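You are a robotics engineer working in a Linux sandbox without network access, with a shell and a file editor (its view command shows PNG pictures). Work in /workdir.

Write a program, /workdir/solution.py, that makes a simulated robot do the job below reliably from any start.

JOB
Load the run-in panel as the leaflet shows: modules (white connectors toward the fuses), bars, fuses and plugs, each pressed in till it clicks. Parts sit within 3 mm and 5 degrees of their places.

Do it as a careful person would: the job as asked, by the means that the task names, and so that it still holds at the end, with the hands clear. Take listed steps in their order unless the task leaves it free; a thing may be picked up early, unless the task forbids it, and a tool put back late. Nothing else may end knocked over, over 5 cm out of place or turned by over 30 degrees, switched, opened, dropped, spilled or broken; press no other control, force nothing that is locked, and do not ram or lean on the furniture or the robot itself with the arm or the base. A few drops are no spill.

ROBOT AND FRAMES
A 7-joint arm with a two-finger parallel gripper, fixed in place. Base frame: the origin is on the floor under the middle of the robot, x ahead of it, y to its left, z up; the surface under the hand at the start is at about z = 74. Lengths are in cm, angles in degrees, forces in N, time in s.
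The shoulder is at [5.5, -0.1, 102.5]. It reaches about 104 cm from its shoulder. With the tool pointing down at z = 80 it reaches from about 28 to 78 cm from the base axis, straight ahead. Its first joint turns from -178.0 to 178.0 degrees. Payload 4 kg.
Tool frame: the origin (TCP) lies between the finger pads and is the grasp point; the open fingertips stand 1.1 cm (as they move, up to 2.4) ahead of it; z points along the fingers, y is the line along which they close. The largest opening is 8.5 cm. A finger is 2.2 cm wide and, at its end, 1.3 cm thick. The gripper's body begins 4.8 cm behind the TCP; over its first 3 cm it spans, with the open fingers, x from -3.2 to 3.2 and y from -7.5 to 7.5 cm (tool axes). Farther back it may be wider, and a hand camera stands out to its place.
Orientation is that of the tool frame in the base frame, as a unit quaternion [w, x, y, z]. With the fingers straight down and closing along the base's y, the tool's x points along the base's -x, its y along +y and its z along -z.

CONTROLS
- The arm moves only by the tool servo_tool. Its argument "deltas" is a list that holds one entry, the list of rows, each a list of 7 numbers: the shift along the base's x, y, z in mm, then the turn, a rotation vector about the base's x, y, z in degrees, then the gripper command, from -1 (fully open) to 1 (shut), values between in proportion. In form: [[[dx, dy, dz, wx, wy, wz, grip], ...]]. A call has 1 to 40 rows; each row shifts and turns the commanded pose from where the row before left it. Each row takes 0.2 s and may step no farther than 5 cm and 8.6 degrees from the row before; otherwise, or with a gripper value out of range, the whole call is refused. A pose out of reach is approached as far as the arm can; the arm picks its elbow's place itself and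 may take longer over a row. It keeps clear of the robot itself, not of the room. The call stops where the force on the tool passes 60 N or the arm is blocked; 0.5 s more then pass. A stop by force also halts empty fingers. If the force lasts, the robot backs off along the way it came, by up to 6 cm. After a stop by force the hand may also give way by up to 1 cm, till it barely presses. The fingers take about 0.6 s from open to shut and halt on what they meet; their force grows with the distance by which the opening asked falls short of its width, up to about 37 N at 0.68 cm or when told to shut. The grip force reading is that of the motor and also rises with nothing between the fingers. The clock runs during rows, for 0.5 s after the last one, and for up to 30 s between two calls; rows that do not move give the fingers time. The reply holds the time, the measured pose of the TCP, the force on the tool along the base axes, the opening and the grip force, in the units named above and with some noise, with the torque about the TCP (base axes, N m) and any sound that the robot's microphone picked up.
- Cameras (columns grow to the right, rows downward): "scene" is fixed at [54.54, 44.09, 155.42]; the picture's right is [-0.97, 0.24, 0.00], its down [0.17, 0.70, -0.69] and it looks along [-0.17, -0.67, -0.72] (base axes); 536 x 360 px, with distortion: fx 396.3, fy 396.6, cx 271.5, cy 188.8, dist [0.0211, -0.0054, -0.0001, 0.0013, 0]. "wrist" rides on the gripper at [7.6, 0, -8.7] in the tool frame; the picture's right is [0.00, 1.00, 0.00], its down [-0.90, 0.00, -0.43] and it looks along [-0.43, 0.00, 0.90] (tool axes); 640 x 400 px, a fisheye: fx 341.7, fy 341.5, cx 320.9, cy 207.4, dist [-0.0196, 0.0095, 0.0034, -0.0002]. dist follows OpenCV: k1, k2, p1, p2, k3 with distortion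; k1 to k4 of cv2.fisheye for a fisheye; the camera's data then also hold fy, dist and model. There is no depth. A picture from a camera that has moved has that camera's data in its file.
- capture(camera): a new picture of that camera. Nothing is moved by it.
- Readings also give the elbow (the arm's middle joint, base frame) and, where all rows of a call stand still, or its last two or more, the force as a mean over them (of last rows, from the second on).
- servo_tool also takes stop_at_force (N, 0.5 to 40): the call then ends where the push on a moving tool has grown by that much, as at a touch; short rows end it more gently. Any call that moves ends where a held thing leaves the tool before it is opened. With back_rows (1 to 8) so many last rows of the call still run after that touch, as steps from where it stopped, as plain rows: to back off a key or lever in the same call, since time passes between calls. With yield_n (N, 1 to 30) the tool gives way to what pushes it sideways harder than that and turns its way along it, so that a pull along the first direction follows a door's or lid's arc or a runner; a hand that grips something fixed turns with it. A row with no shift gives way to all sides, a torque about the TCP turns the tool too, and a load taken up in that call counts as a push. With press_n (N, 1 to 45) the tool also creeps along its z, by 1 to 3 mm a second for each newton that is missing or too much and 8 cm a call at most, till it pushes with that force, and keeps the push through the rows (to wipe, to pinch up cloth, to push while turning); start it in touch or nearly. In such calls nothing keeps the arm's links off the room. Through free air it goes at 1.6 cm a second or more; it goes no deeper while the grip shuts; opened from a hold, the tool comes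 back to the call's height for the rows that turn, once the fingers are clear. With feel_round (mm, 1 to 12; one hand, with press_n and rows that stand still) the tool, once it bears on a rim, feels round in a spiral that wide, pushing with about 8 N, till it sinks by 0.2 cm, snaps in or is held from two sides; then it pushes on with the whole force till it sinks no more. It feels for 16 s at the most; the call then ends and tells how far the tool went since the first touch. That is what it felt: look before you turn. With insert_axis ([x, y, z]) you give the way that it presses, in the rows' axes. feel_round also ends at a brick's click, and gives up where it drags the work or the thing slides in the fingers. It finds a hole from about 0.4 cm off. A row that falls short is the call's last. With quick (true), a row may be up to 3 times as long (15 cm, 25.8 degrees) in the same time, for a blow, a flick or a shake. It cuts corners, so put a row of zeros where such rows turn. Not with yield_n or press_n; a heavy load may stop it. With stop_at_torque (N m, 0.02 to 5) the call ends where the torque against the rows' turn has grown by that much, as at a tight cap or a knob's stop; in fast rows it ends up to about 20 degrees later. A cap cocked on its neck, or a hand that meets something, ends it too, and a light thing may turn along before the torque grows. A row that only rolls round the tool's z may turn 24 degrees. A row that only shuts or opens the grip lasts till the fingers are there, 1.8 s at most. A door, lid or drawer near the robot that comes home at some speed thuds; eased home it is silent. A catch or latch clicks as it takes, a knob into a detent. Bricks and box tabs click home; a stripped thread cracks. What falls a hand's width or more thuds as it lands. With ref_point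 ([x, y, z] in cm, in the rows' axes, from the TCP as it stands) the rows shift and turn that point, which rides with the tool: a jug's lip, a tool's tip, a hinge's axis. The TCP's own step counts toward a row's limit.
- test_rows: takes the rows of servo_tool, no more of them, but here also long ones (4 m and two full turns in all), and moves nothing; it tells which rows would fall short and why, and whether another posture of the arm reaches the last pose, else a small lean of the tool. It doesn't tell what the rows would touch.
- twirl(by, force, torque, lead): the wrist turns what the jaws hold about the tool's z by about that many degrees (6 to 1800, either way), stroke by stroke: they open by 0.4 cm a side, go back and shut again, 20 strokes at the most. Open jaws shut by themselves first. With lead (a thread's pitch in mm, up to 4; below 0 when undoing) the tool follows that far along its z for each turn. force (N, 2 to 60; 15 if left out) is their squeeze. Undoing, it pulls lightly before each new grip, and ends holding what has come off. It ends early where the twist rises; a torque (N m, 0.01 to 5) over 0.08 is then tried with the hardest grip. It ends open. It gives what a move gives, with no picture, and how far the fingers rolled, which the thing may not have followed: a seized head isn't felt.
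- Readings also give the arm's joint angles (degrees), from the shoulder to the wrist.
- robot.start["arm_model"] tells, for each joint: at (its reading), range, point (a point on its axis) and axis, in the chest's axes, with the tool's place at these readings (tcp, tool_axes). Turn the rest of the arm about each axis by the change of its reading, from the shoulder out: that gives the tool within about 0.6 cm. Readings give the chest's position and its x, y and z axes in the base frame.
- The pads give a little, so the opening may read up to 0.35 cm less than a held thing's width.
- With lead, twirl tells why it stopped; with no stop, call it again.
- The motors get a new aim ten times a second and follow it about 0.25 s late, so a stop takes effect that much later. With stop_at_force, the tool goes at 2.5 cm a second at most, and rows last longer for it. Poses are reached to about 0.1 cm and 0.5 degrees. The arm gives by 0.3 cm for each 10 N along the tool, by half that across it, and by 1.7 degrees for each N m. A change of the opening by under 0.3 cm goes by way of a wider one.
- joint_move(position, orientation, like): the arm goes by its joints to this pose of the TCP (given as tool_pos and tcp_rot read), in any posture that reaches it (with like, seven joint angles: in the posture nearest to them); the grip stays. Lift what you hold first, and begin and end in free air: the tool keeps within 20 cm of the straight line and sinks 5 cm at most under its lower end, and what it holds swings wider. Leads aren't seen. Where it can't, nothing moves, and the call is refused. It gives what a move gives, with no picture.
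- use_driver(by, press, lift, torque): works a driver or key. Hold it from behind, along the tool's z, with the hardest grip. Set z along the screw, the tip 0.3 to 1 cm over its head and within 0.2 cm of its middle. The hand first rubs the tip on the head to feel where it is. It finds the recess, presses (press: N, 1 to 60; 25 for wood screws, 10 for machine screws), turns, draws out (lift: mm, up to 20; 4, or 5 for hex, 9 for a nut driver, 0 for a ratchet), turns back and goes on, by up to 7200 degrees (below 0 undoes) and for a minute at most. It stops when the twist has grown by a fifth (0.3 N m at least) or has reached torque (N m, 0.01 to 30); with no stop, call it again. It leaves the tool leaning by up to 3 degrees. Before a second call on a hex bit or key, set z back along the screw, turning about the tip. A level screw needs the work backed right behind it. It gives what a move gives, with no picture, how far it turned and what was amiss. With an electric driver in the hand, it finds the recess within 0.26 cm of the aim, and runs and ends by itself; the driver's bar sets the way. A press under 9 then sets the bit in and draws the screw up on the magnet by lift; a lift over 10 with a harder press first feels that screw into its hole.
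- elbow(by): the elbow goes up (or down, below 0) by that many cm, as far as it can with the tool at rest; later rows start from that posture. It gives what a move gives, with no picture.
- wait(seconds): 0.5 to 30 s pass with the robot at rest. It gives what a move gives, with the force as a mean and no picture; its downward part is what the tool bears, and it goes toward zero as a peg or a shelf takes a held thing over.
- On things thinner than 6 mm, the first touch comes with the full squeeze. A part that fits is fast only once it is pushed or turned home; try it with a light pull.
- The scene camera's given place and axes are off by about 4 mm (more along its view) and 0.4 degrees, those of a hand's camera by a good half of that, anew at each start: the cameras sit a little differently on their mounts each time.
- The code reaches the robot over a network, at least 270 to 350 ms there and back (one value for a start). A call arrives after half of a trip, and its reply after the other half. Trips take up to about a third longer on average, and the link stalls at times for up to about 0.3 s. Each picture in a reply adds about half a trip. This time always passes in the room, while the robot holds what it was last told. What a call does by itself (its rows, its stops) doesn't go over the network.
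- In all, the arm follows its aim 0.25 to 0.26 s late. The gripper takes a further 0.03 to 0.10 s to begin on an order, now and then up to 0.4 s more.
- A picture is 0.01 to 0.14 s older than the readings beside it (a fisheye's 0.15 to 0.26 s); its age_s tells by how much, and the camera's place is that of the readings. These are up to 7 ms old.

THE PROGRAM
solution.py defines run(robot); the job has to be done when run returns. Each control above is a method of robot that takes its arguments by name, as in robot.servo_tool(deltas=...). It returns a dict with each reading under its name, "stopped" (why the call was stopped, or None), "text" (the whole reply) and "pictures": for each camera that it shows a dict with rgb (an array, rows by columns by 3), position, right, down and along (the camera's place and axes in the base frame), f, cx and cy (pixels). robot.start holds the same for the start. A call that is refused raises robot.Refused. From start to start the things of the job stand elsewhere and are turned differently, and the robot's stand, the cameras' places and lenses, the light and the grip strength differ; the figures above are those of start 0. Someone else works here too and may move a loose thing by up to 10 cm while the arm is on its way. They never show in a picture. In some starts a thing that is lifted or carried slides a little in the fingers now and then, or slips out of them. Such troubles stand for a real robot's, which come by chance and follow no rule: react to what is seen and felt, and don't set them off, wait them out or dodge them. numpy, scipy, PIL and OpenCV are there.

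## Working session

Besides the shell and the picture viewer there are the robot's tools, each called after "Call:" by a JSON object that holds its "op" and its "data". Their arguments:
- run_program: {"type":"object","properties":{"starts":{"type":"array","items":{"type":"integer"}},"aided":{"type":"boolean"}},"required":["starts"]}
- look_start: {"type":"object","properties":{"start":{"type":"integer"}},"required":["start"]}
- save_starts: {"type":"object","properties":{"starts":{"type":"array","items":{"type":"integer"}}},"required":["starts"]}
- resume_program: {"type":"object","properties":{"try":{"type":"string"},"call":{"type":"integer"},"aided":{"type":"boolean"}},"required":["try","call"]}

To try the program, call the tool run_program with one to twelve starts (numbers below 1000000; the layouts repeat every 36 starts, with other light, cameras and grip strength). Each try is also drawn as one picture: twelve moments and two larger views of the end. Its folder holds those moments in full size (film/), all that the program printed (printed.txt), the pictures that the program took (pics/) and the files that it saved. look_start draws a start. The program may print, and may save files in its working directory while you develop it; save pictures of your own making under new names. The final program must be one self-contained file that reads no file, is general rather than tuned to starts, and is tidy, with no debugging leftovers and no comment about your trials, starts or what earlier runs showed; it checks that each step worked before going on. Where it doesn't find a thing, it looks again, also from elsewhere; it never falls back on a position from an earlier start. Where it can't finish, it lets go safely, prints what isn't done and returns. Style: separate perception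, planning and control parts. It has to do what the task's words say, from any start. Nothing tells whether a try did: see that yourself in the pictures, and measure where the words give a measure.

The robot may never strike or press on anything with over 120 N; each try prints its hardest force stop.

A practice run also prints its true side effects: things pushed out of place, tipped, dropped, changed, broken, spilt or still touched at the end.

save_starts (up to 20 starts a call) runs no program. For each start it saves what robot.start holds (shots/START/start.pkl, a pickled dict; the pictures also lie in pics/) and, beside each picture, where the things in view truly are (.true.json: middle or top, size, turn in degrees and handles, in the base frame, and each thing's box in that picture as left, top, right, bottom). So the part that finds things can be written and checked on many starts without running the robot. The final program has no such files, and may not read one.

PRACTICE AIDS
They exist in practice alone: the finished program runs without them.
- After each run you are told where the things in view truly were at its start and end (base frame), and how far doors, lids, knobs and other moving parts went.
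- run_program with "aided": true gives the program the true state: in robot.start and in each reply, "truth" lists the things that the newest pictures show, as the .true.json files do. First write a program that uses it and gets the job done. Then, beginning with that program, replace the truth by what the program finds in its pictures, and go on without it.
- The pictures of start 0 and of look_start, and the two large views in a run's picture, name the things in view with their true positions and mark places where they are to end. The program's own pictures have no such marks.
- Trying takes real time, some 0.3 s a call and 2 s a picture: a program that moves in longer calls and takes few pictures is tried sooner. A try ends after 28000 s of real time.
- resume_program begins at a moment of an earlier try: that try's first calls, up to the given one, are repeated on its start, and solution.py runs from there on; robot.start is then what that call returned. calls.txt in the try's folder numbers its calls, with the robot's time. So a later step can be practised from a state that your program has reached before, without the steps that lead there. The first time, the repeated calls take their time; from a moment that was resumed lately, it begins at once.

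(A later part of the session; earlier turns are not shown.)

View /workdir/v/ends.png

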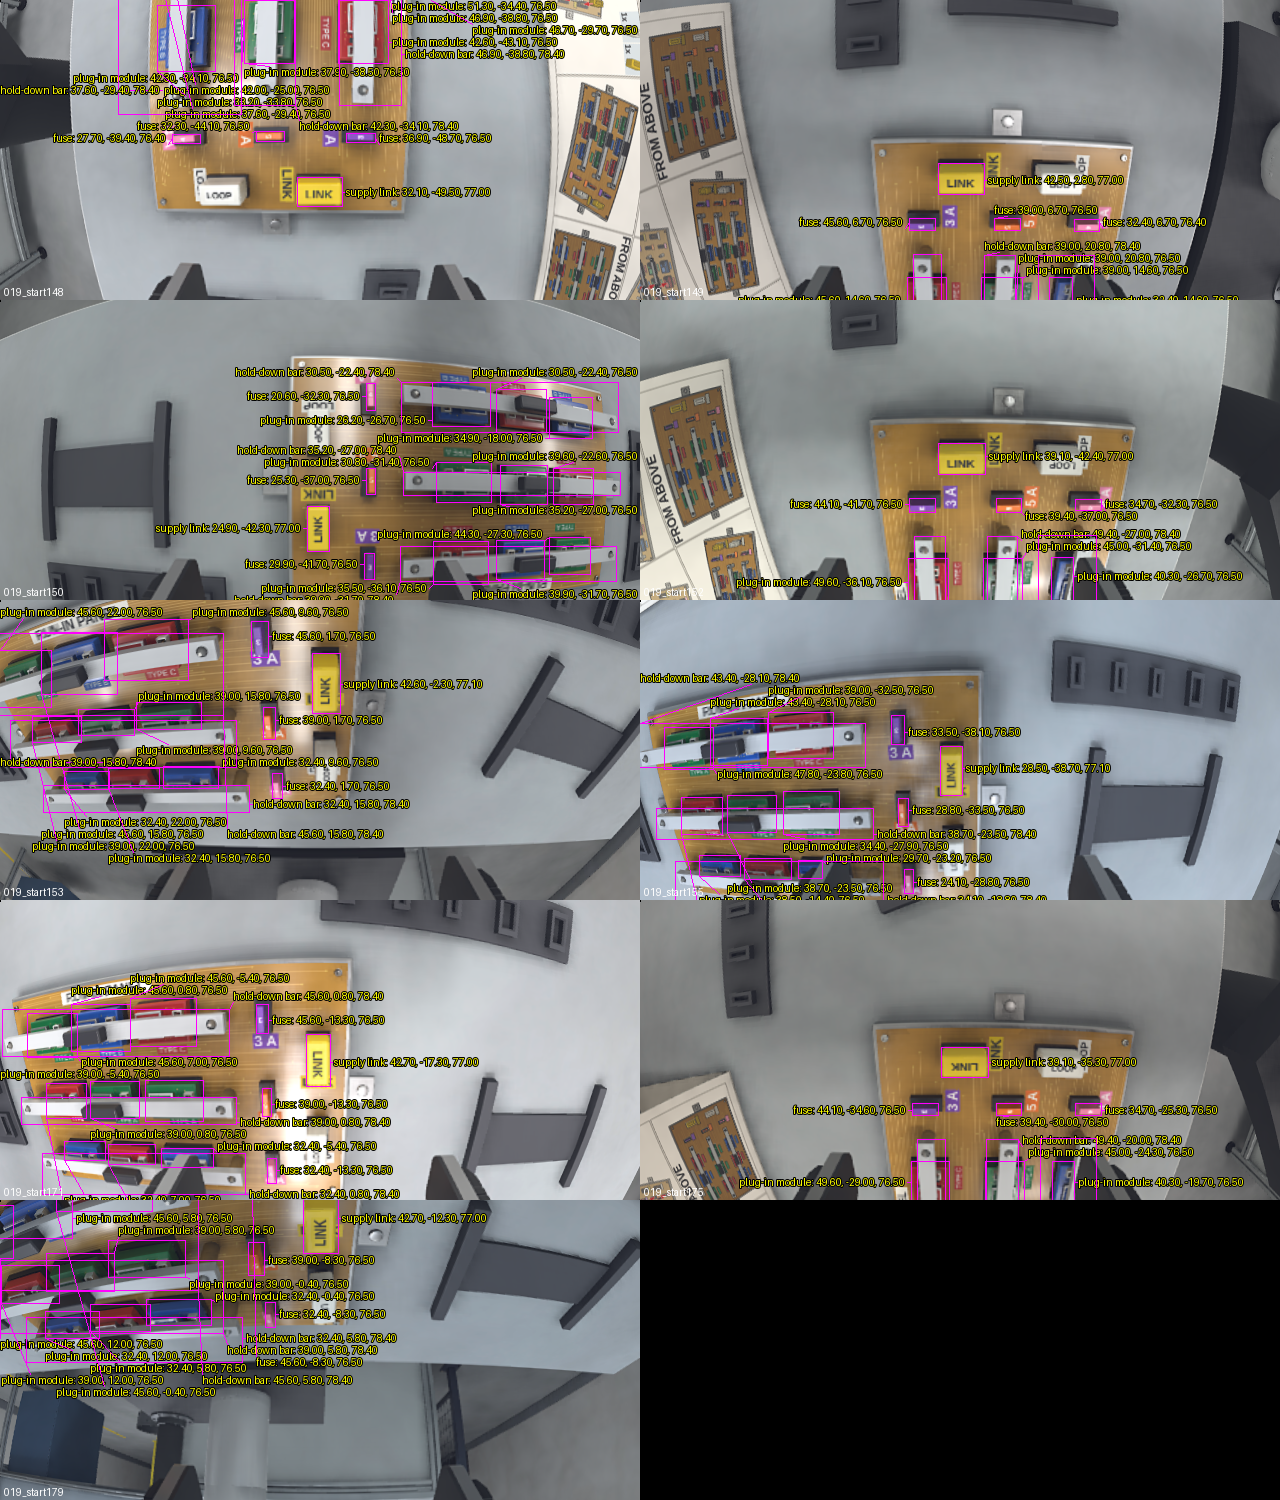

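View /workdir/v/last.png

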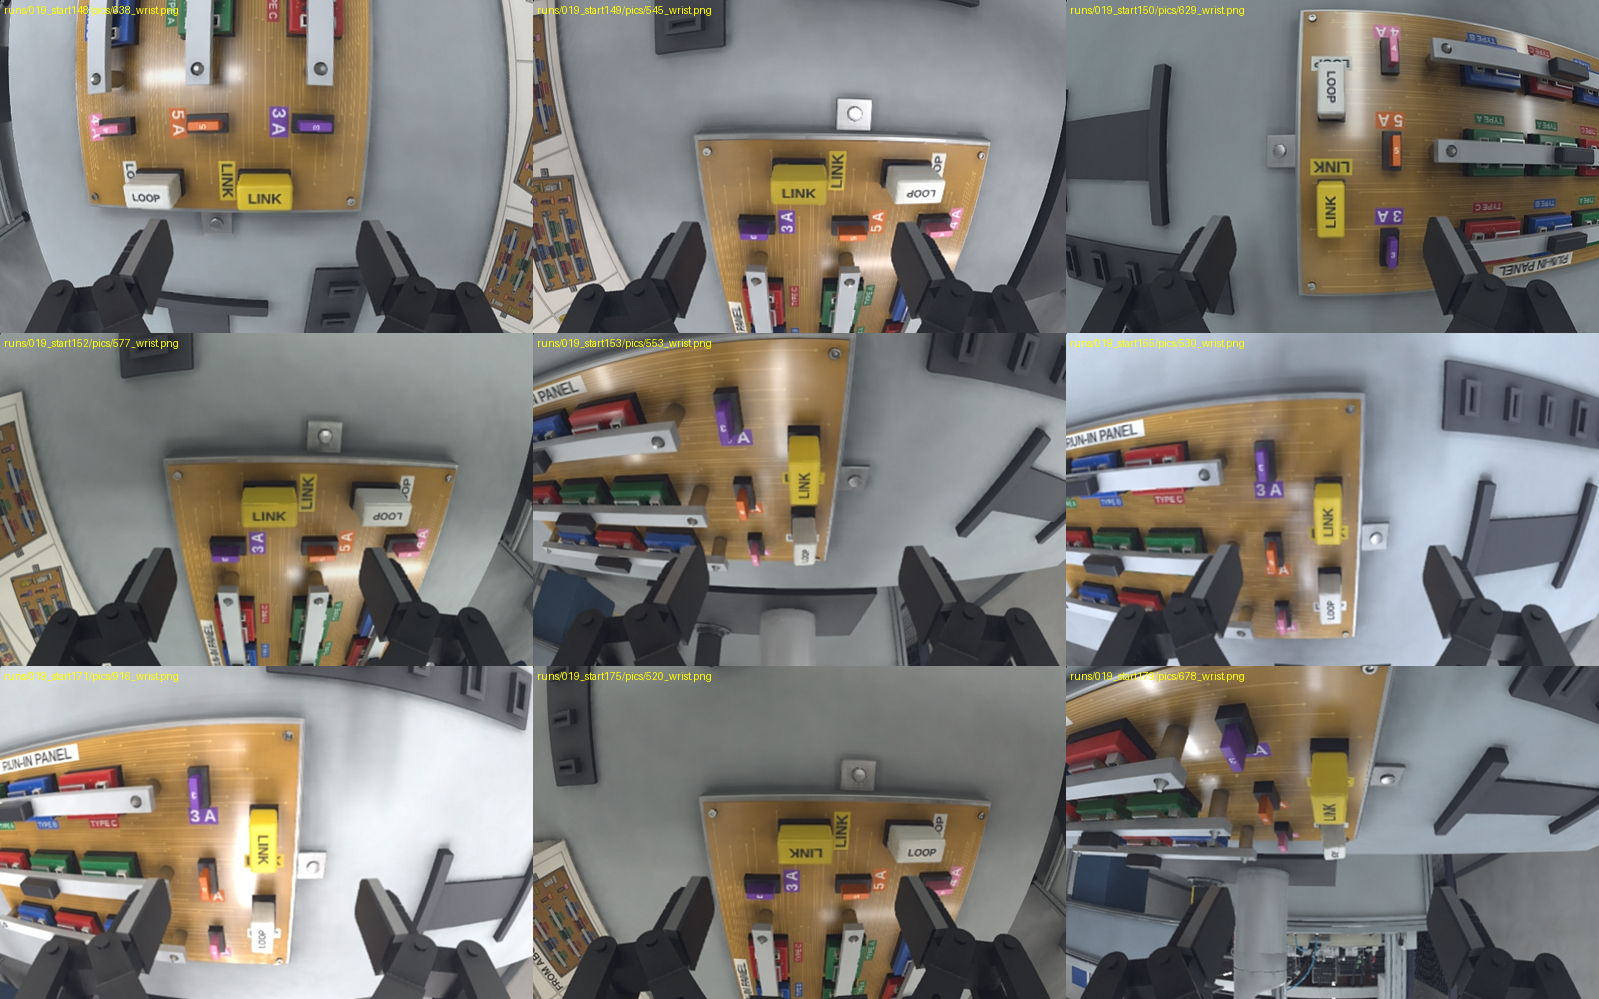

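Call:
{"op": "run_program", "data": {"starts": [190,192,193,194,195,196,197,198,199]}}

```text
start 190: the program ran to its end; ended at 1260 s after 542 calls; force stops 0; side effects: none; picture: runs/020_start190/film.png
truly, at the start (base frame, cm): plug-in module middle [58.4, 14.3, 74.8], turned -115.0 degrees; plug-in module middle [32.4, -11.5, 75.1], turned 18.0 degrees; plug-in module middle [81.4, -17.6, 74.8], turned 30.0 degrees; plug-in module middle [48.8, -31.8, 75.2], turned 114.0 degrees; plug-in module middle [70.1, -18.8, 74.8], turned -167.0 degrees; plug-in module middle [52.8, -19.7, 75.2], turned 24.0 degrees; plug-in module middle [55.2, -11.7, 75.7], turned -42.0 degrees; plug-in module middle [55.5, -28.3, 74.8], turned -99.0 degrees; plug-in module middle [39.6, -1.0, 74.8], turned -9.0 degrees; hold-down bar middle [4.5, -48.4, 76.2], turned -130.0 degrees; hold-down bar middle [-2.0, -63.2, 75.9], turned 52.0 degrees; hold-down bar middle [36.1, -50.5, 75.0], turned -146.0 degrees; fuse middle [9.0, -37.4, 74.3], turned 65.0 degrees; fuse middle [11.1, -54.8, 74.3], turned 123.0 degrees; fuse middle [7.5, -68.9, 74.7], turned 45.0 degrees; supply link middle [22.5, -73.3, 75.5], turned 159.0 degrees
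truly, at the end (base frame, cm): plug-in module middle [30.8, -31.4, 76.5], turned -135.0 degrees; plug-in module middle [44.3, -27.3, 76.5], turned -135.0 degrees; plug-in module middle [35.2, -27.0, 76.5], turned -135.0 degrees; plug-in module middle [26.2, -26.7, 76.5], turned -135.0 degrees; plug-in module middle [34.9, -18.0, 76.5], turned -135.0 degrees; plug-in module middle [39.9, -31.7, 76.5], turned -135.0 degrees; plug-in module middle [30.5, -22.4, 76.5], turned -135.0 degrees; plug-in module middle [35.5, -36.1, 76.5], turned -135.0 degrees; plug-in module middle [39.6, -22.6, 76.5], turned -135.0 degrees; hold-down bar middle [39.9, -31.7, 78.4], turned 45.0 degrees; hold-down bar middle [30.5, -22.4, 78.4], turned -135.0 degrees; hold-down bar middle [35.2, -27.0, 78.4], turned -135.0 degrees; fuse middle [29.9, -41.7, 76.4], turned 45.0 degrees; fuse middle [25.2, -37.0, 76.5], turned 45.0 degrees; fuse middle [20.6, -32.3, 76.5], turned 45.0 degrees; supply link middle [25.0, -42.4, 77.1], turned 45.0 degrees
blue module: it slipped out of the fingers; trying again
The panel is loaded.

start 192: the program ran to its end; ended at 1063 s after 488 calls; force stops 0; side effects: none; picture: runs/020_start192/film.png
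truly, at the start (base frame, cm): plug-in module middle [62.8, 5.5, 74.8], turned 75.0 degrees; plug-in module middle [63.2, -25.5, 74.8], turned 72.0 degrees; plug-in module middle [74.4, -28.1, 74.8], turned 71.0 degrees; plug-in module middle [51.1, -3.0, 74.8], turned 74.0 degrees; plug-in module middle [56.6, 1.5, 74.8], turned 111.0 degrees; plug-in module middle [35.1, -19.4, 74.8], turned 115.0 degrees; plug-in module middle [78.8, 1.8, 74.8], turned -12.0 degrees; plug-in module middle [67.4, -35.1, 74.8], turned 109.0 degrees; plug-in module middle [43.1, -12.3, 74.8], turned 151.0 degrees; hold-down bar middle [25.2, -73.8, 75.0], turned 42.0 degrees; hold-down bar middle [11.7, -47.7, 75.0], turned 37.0 degrees; hold-down bar middle [20.7, -59.6, 76.2], turned -135.0 degrees; fuse middle [11.4, -41.3, 74.3], turned -24.0 degrees; fuse middle [44.3, -53.4, 74.3], turned -41.0 degrees; fuse middle [42.1, -56.6, 74.3], turned -75.0 degrees; supply link middle [7.2, -63.6, 75.5], turned -1.0 degrees
truly, at the end (base frame, cm): plug-in module middle [54.9, -30.8, 76.5], turned -135.0 degrees; plug-in module middle [45.8, -30.5, 76.5], turned -135.0 degrees; plug-in module middle [41.4, -34.9, 76.5], turned -135.0 degrees; plug-in module middle [50.5, -35.2, 76.5], turned -135.0 degrees; plug-in module middle [45.5, -21.5, 76.5], turned -135.0 degrees; plug-in module middle [36.8, -30.3, 76.5], turned -135.0 degrees; plug-in module middle [46.1, -39.6, 76.5], turned -135.0 degrees; plug-in module middle [41.2, -25.9, 76.5], turned -135.0 degrees; plug-in module middle [50.2, -26.2, 76.5], turned -135.0 degrees; hold-down bar middle [41.2, -25.9, 78.4], turned -135.0 degrees; hold-down bar middle [45.8, -30.5, 78.4], turned -135.0 degrees; hold-down bar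 middle [50.5, -35.2, 78.4], turned 45.0 degrees; fuse middle [40.5, -45.2, 76.5], turned 45.0 degrees; fuse middle [35.9, -40.6, 76.5], turned 45.0 degrees; fuse middle [31.2, -35.8, 76.5], turned 45.0 degrees; supply link middle [35.6, -45.9, 77.0], turned 45.0 degrees
The panel is loaded.

start 193: the program ran to its end; ended at 1067 s after 480 calls; force stops 0; side effects: none; picture: runs/020_start193/film.png
truly, at the start (base frame, cm): plug-in module middle [65.2, -24.9, 74.8], turned -43.0 degrees; plug-in module middle [59.9, -6.9, 75.7], turned -40.0 degrees; plug-in module middle [38.8, -0.2, 74.8], turned 71.0 degrees; plug-in module middle [60.0, 12.7, 74.8], turned 30.0 degrees; plug-in module middle [50.4, -30.5, 75.1], turned 165.0 degrees; plug-in module middle [73.6, -14.1, 74.8], turned 169.0 degrees; plug-in module middle [47.7, 6.3, 74.8], turned -113.0 degrees; plug-in module middle [34.8, -5.9, 74.8], turned -52.0 degrees; plug-in module middle [25.1, -17.3, 74.8], turned 3.0 degrees; hold-down bar middle [1.3, -41.3, 75.2], turned -101.0 degrees; hold-down bar middle [1.7, -54.3, 76.2], turned -137.0 degrees; hold-down bar middle [5.0, -57.8, 76.2], turned -137.0 degrees; fuse middle [15.2, -44.1, 74.3], turned -58.0 degrees; fuse middle [9.6, -76.1, 74.3], turned -24.0 degrees; fuse middle [11.1, -59.9, 74.3], turned 64.0 degrees; supply link middle [29.7, -54.0, 75.5], turned 62.0 degrees
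truly, at the end (base frame, cm): plug-in module middle [44.3, -27.3, 76.5], turned -135.0 degrees; plug-in module middle [35.2, -27.0, 76.5], turned -136.0 degrees; plug-in module middle [30.8, -31.4, 76.5], turned -135.0 degrees; plug-in module middle [39.9, -31.7, 76.5], turned -135.0 degrees; plug-in module middle [34.9, -18.0, 76.5], turned -135.0 degrees; plug-in module middle [26.2, -26.7, 76.5], turned -135.0 degrees; plug-in module middle [35.5, -36.1, 76.5], turned -135.0 degrees; plug-in module middle [39.6, -22.6, 76.5], turned -135.0 degrees; plug-in module middle [30.5, -22.4, 76.5], turned -134.0 degrees; hold-down bar middle [30.5, -22.4, 78.4], turned 45.0 degrees; hold-down bar middle [35.2, -27.0, 78.4], turned 45.0 degrees; hold-down bar middle [39.9, -31.7, 78.4], turned -135.0 degrees; fuse middle [29.9, -41.6, 76.5], turned 45.0 degrees; fuse middle [25.3, -37.0, 76.5], turned 45.0 degrees; fuse middle [20.6, -32.4, 76.5], turned 45.0 degrees; supply link middle [24.9, -42.4, 77.1], turned 45.0 degrees
The panel is loaded.

start 194: the program ran to its end; ended at 1265 s after 529 calls; force stops 0; side effects: none; picture: runs/020_start194/film.png
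truly, at the start (base frame, cm): plug-in module middle [58.5, -36.2, 74.8], turned -121.0 degrees; plug-in module middle [78.3, 5.2, 74.8], turned -141.0 degrees; plug-in module middle [82.3, -22.1, 74.8], turned -82.0 degrees; plug-in module middle [72.0, -21.6, 74.8], turned -5.0 degrees; plug-in module middle [73.2, 11.0, 74.8], turned 83.0 degrees; plug-in module middle [53.6, 2.2, 74.8], turned -74.0 degrees; plug-in module middle [57.1, 8.4, 74.8], turned -174.0 degrees; plug-in module middle [47.8, -5.1, 75.3], turned 116.0 degrees; plug-in module middle [61.2, -16.7, 75.2], turned 20.0 degrees; hold-down bar middle [44.7, -46.5, 75.0], turned -135.0 degrees; hold-down bar middle [12.3, -50.5, 76.2], turned -132.0 degrees; hold-down bar middle [15.0, -57.1, 75.9], turned 35.0 degrees; fuse middle [25.8, -39.9, 74.3], turned 91.0 degrees; fuse middle [28.3, -65.8, 74.3], turned 70.0 degrees; fuse middle [48.4, -37.2, 74.8], turned 147.0 degrees; supply link middle [34.7, -45.6, 74.8], turned 73.0 degrees
truly, at the end (base frame, cm): plug-in module middle [54.9, -23.8, 76.5], turned -135.0 degrees; plug-in module middle [41.4, -27.9, 76.5], turned -135.0 degrees; plug-in module middle [45.8, -23.5, 76.5], turned -135.0 degrees; plug-in module middle [50.5, -28.2, 76.5], turned -135.0 degrees; plug-in module middle [45.5, -14.4, 76.5], turned -135.0 degrees; plug-in module middle [36.8, -23.2, 76.5], turned -135.0 degrees; plug-in module middle [46.1, -32.5, 76.5], turned -135.0 degrees; plug-in module middle [41.1, -18.8, 76.5], turned -135.0 degrees; plug-in module middle [50.2, -19.1, 76.5], turned -135.0 degrees; hold-down bar middle [50.5, -28.2, 78.4], turned -135.0 degrees; hold-down bar middle [45.8, -23.5, 78.4], turned 45.0 degrees; hold-down bar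 middle [41.1, -18.8, 78.4], turned -135.0 degrees; fuse middle [40.5, -38.2, 76.5], turned 45.0 degrees; fuse middle [35.9, -33.5, 76.5], turned 45.0 degrees; fuse middle [31.2, -28.8, 76.5], turned 45.0 degrees; supply link middle [35.6, -38.9, 77.0], turned 46.0 degrees
The panel is loaded.

start 195: the program ran to its end; ended at 1219 s after 541 calls; force stops 0; side effects: none; picture: runs/020_start195/film.png
truly, at the start (base frame, cm): plug-in module middle [39.7, -2.4, 74.8], turned -8.0 degrees; plug-in module middle [63.7, -23.0, 74.8], turned -96.0 degrees; plug-in module middle [80.3, -4.5, 74.8], turned -59.0 degrees; plug-in module middle [61.9, 17.5, 74.8], turned -35.0 degrees; plug-in module middle [48.1, -6.2, 75.5], turned 84.0 degrees; plug-in module middle [64.6, -3.1, 75.7], turned -19.0 degrees; plug-in module middle [49.9, 9.1, 74.8], turned 42.0 degrees; plug-in module middle [72.2, -26.9, 74.8], turned -175.0 degrees; plug-in module middle [52.9, -37.2, 74.8], turned -130.0 degrees; hold-down bar middle [6.5, -48.5, 76.2], turned -138.0 degrees; hold-down bar middle [21.9, -42.9, 76.2], turned 136.0 degrees; hold-down bar middle [7.8, -35.4, 75.0], turned -136.0 degrees; fuse middle [20.4, -51.7, 74.3], turned 142.0 degrees; fuse middle [25.2, -66.6, 74.3], turned -140.0 degrees; fuse middle [35.1, -45.2, 74.3], turned 135.0 degrees; supply link middle [43.6, -45.5, 75.5], turned 103.0 degrees
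truly, at the end (base frame, cm): plug-in module middle [37.9, -24.3, 76.5], turned -135.0 degrees; plug-in module middle [51.3, -20.2, 76.5], turned -135.0 degrees; plug-in module middle [42.3, -19.9, 76.5], turned -135.0 degrees; plug-in module middle [46.9, -24.6, 76.5], turned -135.0 degrees; plug-in module middle [42.0, -10.9, 76.5], turned -135.0 degrees; plug-in module middle [33.2, -19.7, 76.5], turned -135.0 degrees; plug-in module middle [46.7, -15.6, 76.5], turned -135.0 degrees; plug-in module middle [37.6, -15.3, 76.5], turned -135.0 degrees; plug-in module middle [42.6, -29.0, 76.5], turned -135.0 degrees; hold-down bar middle [46.9, -24.6, 78.4], turned 45.0 degrees; hold-down bar middle [37.6, -15.3, 78.4], turned 45.0 degrees; hold-down bar middle [42.3, -19.9, 78.4], turned -135.0 degrees; fuse middle [37.0, -34.6, 76.5], turned 45.0 degrees; fuse middle [32.3, -29.9, 76.5], turned 45.0 degrees; fuse middle [27.7, -25.3, 76.5], turned 45.0 degrees; supply link middle [32.0, -35.3, 77.1], turned -135.0 degrees
pink fuse: it slipped out of the fingers; trying again
The panel is loaded.

start 196: the program ran to its end; ended at 1302 s after 560 calls; force stops 0; side effects: none; picture: runs/020_start196/film.png
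truly, at the start (base frame, cm): plug-in module middle [25.0, 29.3, 74.8], turned -43.0 degrees; plug-in module middle [50.0, 33.3, 75.6], turned 73.0 degrees; plug-in module middle [43.0, 54.4, 74.8], turned -160.0 degrees; plug-in module middle [26.0, 41.0, 74.8], turned 44.0 degrees; plug-in module middle [25.6, 21.7, 75.2], turned 124.0 degrees; plug-in module middle [56.9, 9.6, 74.8], turned -92.0 degrees; plug-in module middle [57.1, 27.7, 74.8], turned 165.0 degrees; plug-in module middle [60.0, 42.1, 74.8], turned 33.0 degrees; plug-in module middle [60.2, 17.5, 74.8], turned -33.0 degrees; hold-down bar middle [32.4, -25.4, 76.2], turned -91.0 degrees; hold-down bar middle [37.2, -25.5, 76.2], turned -91.0 degrees; hold-down bar middle [41.5, -20.6, 76.0], turned 87.0 degrees; fuse middle [62.0, -39.2, 74.3], turned -1.0 degrees; fuse middle [27.7, -13.3, 74.3], turned -178.0 degrees; fuse middle [23.6, -1.6, 74.3], turned -179.0 degrees; supply link middle [26.7, -19.6, 75.5], turned -41.0 degrees
truly, at the end (base frame, cm): plug-in module middle [39.0, 10.8, 76.5], turned -90.0 degrees; plug-in module middle [39.0, 4.6, 76.5], turned -90.0 degrees; plug-in module middle [45.6, 17.0, 76.5], turned -90.0 degrees; plug-in module middle [32.4, 17.0, 76.5], turned -90.0 degrees; plug-in module middle [32.4, 4.6, 76.5], turned -90.0 degrees; plug-in module middle [45.6, 10.8, 76.5], turned -90.0 degrees; plug-in module middle [32.4, 10.8, 76.5], turned -90.0 degrees; plug-in module middle [39.0, 17.0, 76.5], turned -90.0 degrees; plug-in module middle [45.6, 4.6, 76.5], turned -90.0 degrees; hold-down bar middle [32.4, 10.8, 78.4], turned 90.0 degrees; hold-down bar middle [45.6, 10.8, 78.4], turned 90.0 degrees; hold-down bar middle [39.0, 10.8, 78.4],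 turned -90.0 degrees; fuse middle [45.6, -3.3, 76.4], turned 90.0 degrees; fuse middle [39.0, -3.3, 76.5], turned 90.0 degrees; fuse middle [32.4, -3.3, 76.5], turned 90.0 degrees; supply link middle [42.6, -7.3, 77.1], turned -90.0 degrees
white plug: there is no way to take it; trying again
The panel is loaded.

start 197: the program ran to its end; ended at 1126 s after 528 calls; force stops 0; side effects: none; picture: runs/020_start197/film.png
truly, at the start (base frame, cm): plug-in module middle [41.1, 47.2, 74.8], turned -162.0 degrees; plug-in module middle [28.7, 20.3, 74.8], turned -106.0 degrees; plug-in module middle [56.2, 37.7, 75.2], turned -92.0 degrees; plug-in module middle [29.7, 36.7, 74.8], turned 121.0 degrees; plug-in module middle [31.1, 29.0, 74.8], turned -62.0 degrees; plug-in module middle [61.5, 3.5, 74.8], turned -107.0 degrees; plug-in module middle [57.0, 47.2, 74.8], turned -130.0 degrees; plug-in module middle [31.7, 6.5, 75.4], turned 173.0 degrees; plug-in module middle [60.6, 17.2, 74.8], turned -178.0 degrees; hold-down bar middle [34.0, -43.0, 76.2], turned -86.0 degrees; hold-down bar middle [50.5, -32.3, 75.0], turned 90.0 degrees; hold-down bar middle [43.1, -39.4, 76.2], turned -86.0 degrees; fuse middle [33.3, -25.2, 74.3], turned 12.0 degrees; fuse middle [37.0, -41.5, 74.7], turned -171.0 degrees; fuse middle [45.4, -21.2, 74.6], turned 0.0 degrees; supply link middle [62.2, -16.1, 75.5], turned 21.0 degrees
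truly, at the end (base frame, cm): plug-in module middle [50.6, 7.0, 76.5], turned -90.0 degrees; plug-in module middle [44.0, -5.4, 76.5], turned -90.0 degrees; plug-in module middle [44.0, 0.8, 76.5], turned -90.0 degrees; plug-in module middle [37.4, 7.0, 76.5], turned -90.0 degrees; plug-in module middle [37.4, -5.4, 76.5], turned -90.0 degrees; plug-in module middle [50.6, 0.8, 76.5], turned -90.0 degrees; plug-in module middle [44.0, 7.0, 76.5], turned -90.0 degrees; plug-in module middle [37.4, 0.8, 76.5], turned -90.0 degrees; plug-in module middle [50.6, -5.4, 76.5], turned -90.0 degrees; hold-down bar middle [37.4, 0.8, 78.4], turned 90.0 degrees; hold-down bar middle [50.6, 0.8, 78.4], turned -90.0 degrees; hold-down bar middle [44.0, 0.8, 78.4], turned 90.0 degrees; fuse middle [50.6, -13.3, 76.5], turned 90.0 degrees; fuse middle [44.1, -13.3, 76.5], turned 90.0 degrees; fuse middle [37.4, -13.3, 76.5], turned -90.0 degrees; supply link middle [47.6, -17.3, 77.1], turned 90.0 degrees
bar: it slipped out of the fingers; trying again
purple fuse: it slipped out of the fingers; trying again
The panel is loaded.

start 198: the program ran to its end; ended at 1207 s after 556 calls; force stops 0; side effects: none; picture: runs/020_start198/film.png
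truly, at the start (base frame, cm): plug-in module middle [59.6, -32.7, 74.8], turned -117.0 degrees; plug-in module middle [69.6, -21.8, 74.8], turned -39.0 degrees; plug-in module middle [51.4, -11.6, 75.2], turned -82.0 degrees; plug-in module middle [56.9, -20.0, 74.8], turned 127.0 degrees; plug-in module middle [49.0, 2.8, 74.8], turned -135.0 degrees; plug-in module middle [39.8, -10.1, 74.8], turned -83.0 degrees; plug-in module middle [63.6, -28.3, 74.8], turned -48.0 degrees; plug-in module middle [55.1, 6.1, 74.8], turned 10.0 degrees; plug-in module middle [29.7, -20.9, 74.8], turned 64.0 degrees; hold-down bar middle [13.8, -38.8, 75.0], turned 53.0 degrees; hold-down bar middle [18.4, -51.0, 76.2], turned 46.0 degrees; hold-down bar middle [18.3, -55.1, 76.2], turned -135.0 degrees; fuse middle [30.9, -73.1, 74.3], turned -177.0 degrees; fuse middle [41.4, -44.0, 74.8], turned 135.0 degrees; fuse middle [22.4, -58.0, 74.6], turned -51.0 degrees; supply link middle [42.4, -56.9, 75.5], turned 13.0 degrees
truly, at the end (base frame, cm): plug-in module middle [37.9, -31.4, 76.5], turned -135.0 degrees; plug-in module middle [51.3, -27.3, 76.5], turned -135.0 degrees; plug-in module middle [42.3, -27.0, 76.5], turned -135.0 degrees; plug-in module middle [33.2, -26.7, 76.5], turned -135.0 degrees; plug-in module middle [46.9, -31.7, 76.5], turned -135.0 degrees; plug-in module middle [42.0, -18.0, 76.5], turned -135.0 degrees; plug-in module middle [46.7, -22.6, 76.5], turned -135.0 degrees; plug-in module middle [42.6, -36.1, 76.5], turned -135.0 degrees; plug-in module middle [37.6, -22.4, 76.5], turned -135.0 degrees; hold-down bar middle [37.6, -22.4, 78.4], turned -135.0 degrees; hold-down bar middle [46.9, -31.7, 78.4], turned 45.0 degrees; hold-down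 bar middle [42.3, -27.0, 78.4], turned 45.0 degrees; fuse middle [37.0, -41.7, 76.5], turned 45.0 degrees; fuse middle [32.3, -37.0, 76.5], turned 45.0 degrees; fuse middle [27.7, -32.3, 76.5], turned 45.0 degrees; supply link middle [32.1, -42.4, 77.0], turned 45.0 degrees
green module: it slipped out of the fingers; trying again
blue module: it slipped out of the fingers; trying again
The panel is loaded.

start 199: the program ran to its end; ended at 1188 s after 534 calls; force stops 0; side effects: none; picture: runs/020_start199/film.png
truly, at the start (base frame, cm): plug-in module middle [51.6, -1.0, 74.8], turned 145.0 degrees; plug-in module middle [37.6, -11.1, 74.8], turned -125.0 degrees; plug-in module middle [65.7, -22.0, 75.2], turned 43.0 degrees; plug-in module middle [81.6, -16.7, 74.8], turned 153.0 degrees; plug-in module middle [53.6, -41.1, 74.8], turned -50.0 degrees; plug-in module middle [61.8, -35.5, 74.8], turned 130.0 degrees; plug-in module middle [55.2, -18.7, 75.2], turned -82.0 degrees; plug-in module middle [45.0, -8.5, 75.2], turned 124.0 degrees; plug-in module middle [28.6, -19.4, 74.8], turned -84.0 degrees; hold-down bar middle [14.4, -38.7, 75.8], turned -162.0 degrees; hold-down bar middle [13.8, -52.7, 76.2], turned -135.0 degrees; hold-down bar middle [17.2, -56.1, 76.2], turned -135.0 degrees; fuse middle [42.9, -47.4, 74.3], turned -148.0 degrees; fuse middle [-1.1, -45.8, 74.3], turned 162.0 degrees; fuse middle [42.8, -56.8, 74.3], turned -103.0 degrees; supply link middle [4.6, -67.2, 75.5], turned 128.0 degrees
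truly, at the end (base frame, cm): plug-in module middle [51.3, -27.3, 76.5], turned -135.0 degrees; plug-in module middle [42.3, -27.0, 76.5], turned -135.0 degrees; plug-in module middle [37.9, -31.4, 76.5], turned -135.0 degrees; plug-in module middle [33.2, -26.7, 76.5], turned -135.0 degrees; plug-in module middle [42.0, -18.0, 76.5], turned -135.0 degrees; plug-in module middle [46.9, -31.7, 76.5], turned -135.0 degrees; plug-in module middle [46.7, -22.6, 76.5], turned -135.0 degrees; plug-in module middle [37.6, -22.4, 76.5], turned -135.0 degrees; plug-in module middle [42.6, -36.1, 76.5], turned -135.0 degrees; hold-down bar middle [37.6, -22.4, 78.4], turned 45.0 degrees; hold-down bar middle [42.3, -27.0, 78.4], turned 45.0 degrees; hold-down bar middle [46.9, -31.7, 78.4], turned 45.0 degrees; fuse middle [37.0, -41.7, 76.5], turned 45.0 degrees; fuse middle [32.3, -37.0, 76.5], turned 45.0 degrees; fuse middle [27.6, -32.3, 76.5], turned 45.0 degrees; supply link middle [32.0, -42.3, 77.0], turned -135.0 degrees
The panel is loaded.
```

```bash
cd /workdir; cat > dev/last.py <<'E'
import glob, sys
from PIL import Image, ImageDraw
ds=sorted(glob.glob(f'runs/{sys.argv[1]}_*'))
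im=Image.new('RGB',(3*480,3*300))
for i,d in enumerate(ds):
    f=sorted(glob.glob(d+'/pics/*_wrist.png'),key=lambda s:int(s.split('/')[-1].split('_')[0]))[-1]
    c=Image.open(f).convert('RGB').resize((480,300),Image.LANCZOS)
    ImageDraw.Draw(c).text((4,4),f,fill=(255,255,0))
    im.paste(c,(480*(i%3),300*(i//3)))
im.save('v/last.png')
E
python3 dev/last.py 020
```

```text
(no output)
```

View /workdir/v/last.png

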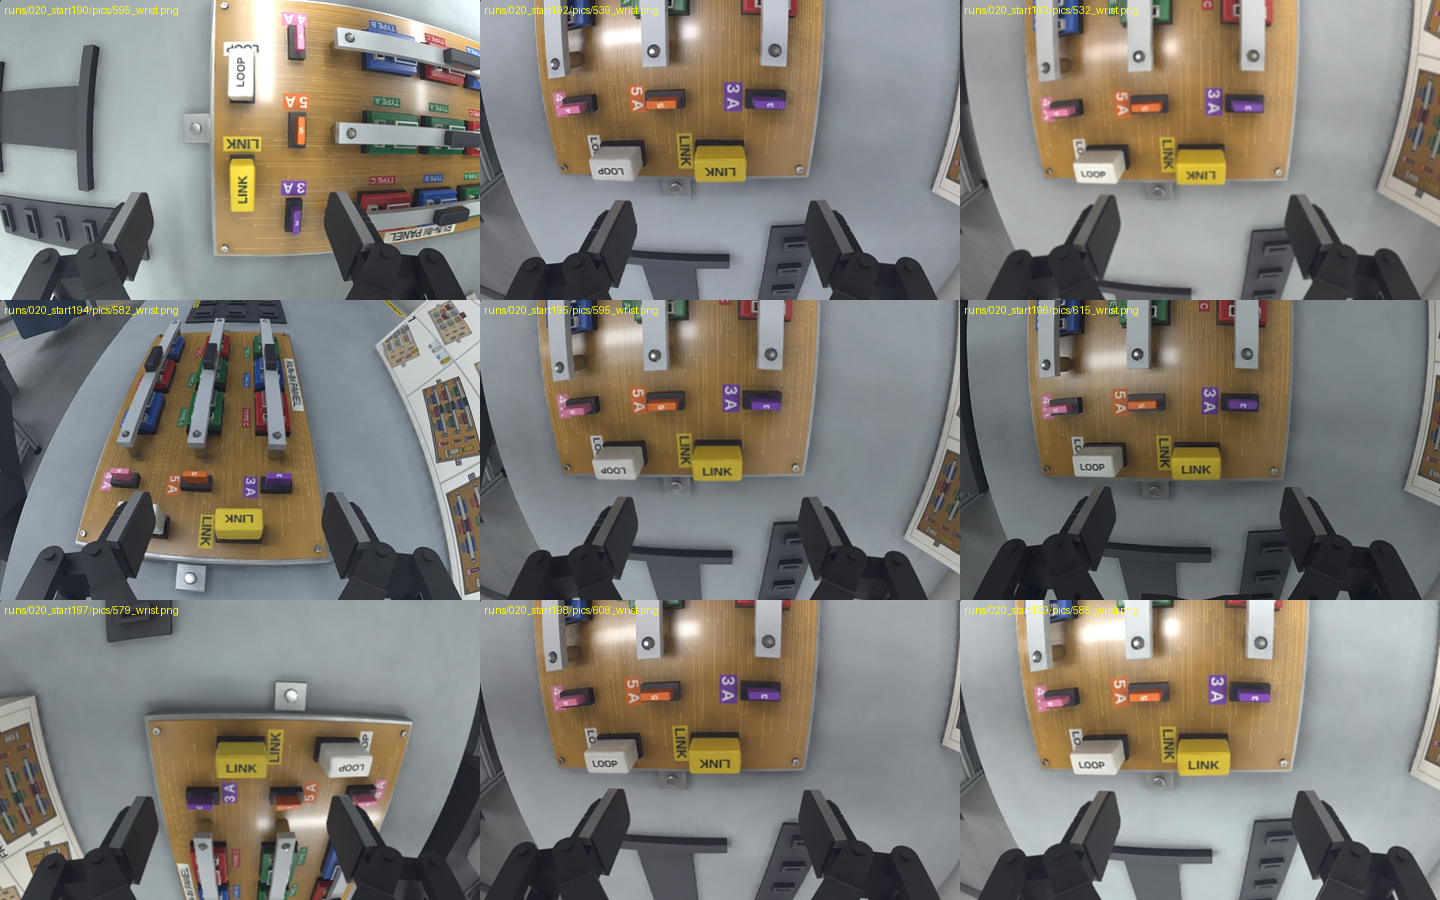

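```bash
cd /workdir && python3 - <<'E'
import glob
from PIL import Image
fs=sorted(glob.glob('runs/020_start194/pics/*_wrist.png'),key=lambda s:int(s.split('/')[-1].split('_')[0]))
print(fs[-8:])
im=Image.new('RGB',(1280,400))
im.paste(Image.open('runs/020_start194/film.png').convert('RGB').crop((640,600,1280,1000)),(0,0))
im.paste(Image.open(fs[-2]).convert('RGB'),(640,0))
im.save('v/zoom.png')
E
```

```text
['runs/020_start194/pics/514_wrist.png', 'runs/020_start194/pics/527_wrist.png', 'runs/020_start194/pics/535_wrist.png', 'runs/020_start194/pics/539_wrist.png', 'runs/020_start194/pics/552_wrist.png', 'runs/020_start194/pics/560_wrist.png', 'runs/020_start194/pics/574_wrist.png', 'runs/020_start194/pics/582_wrist.png']
```

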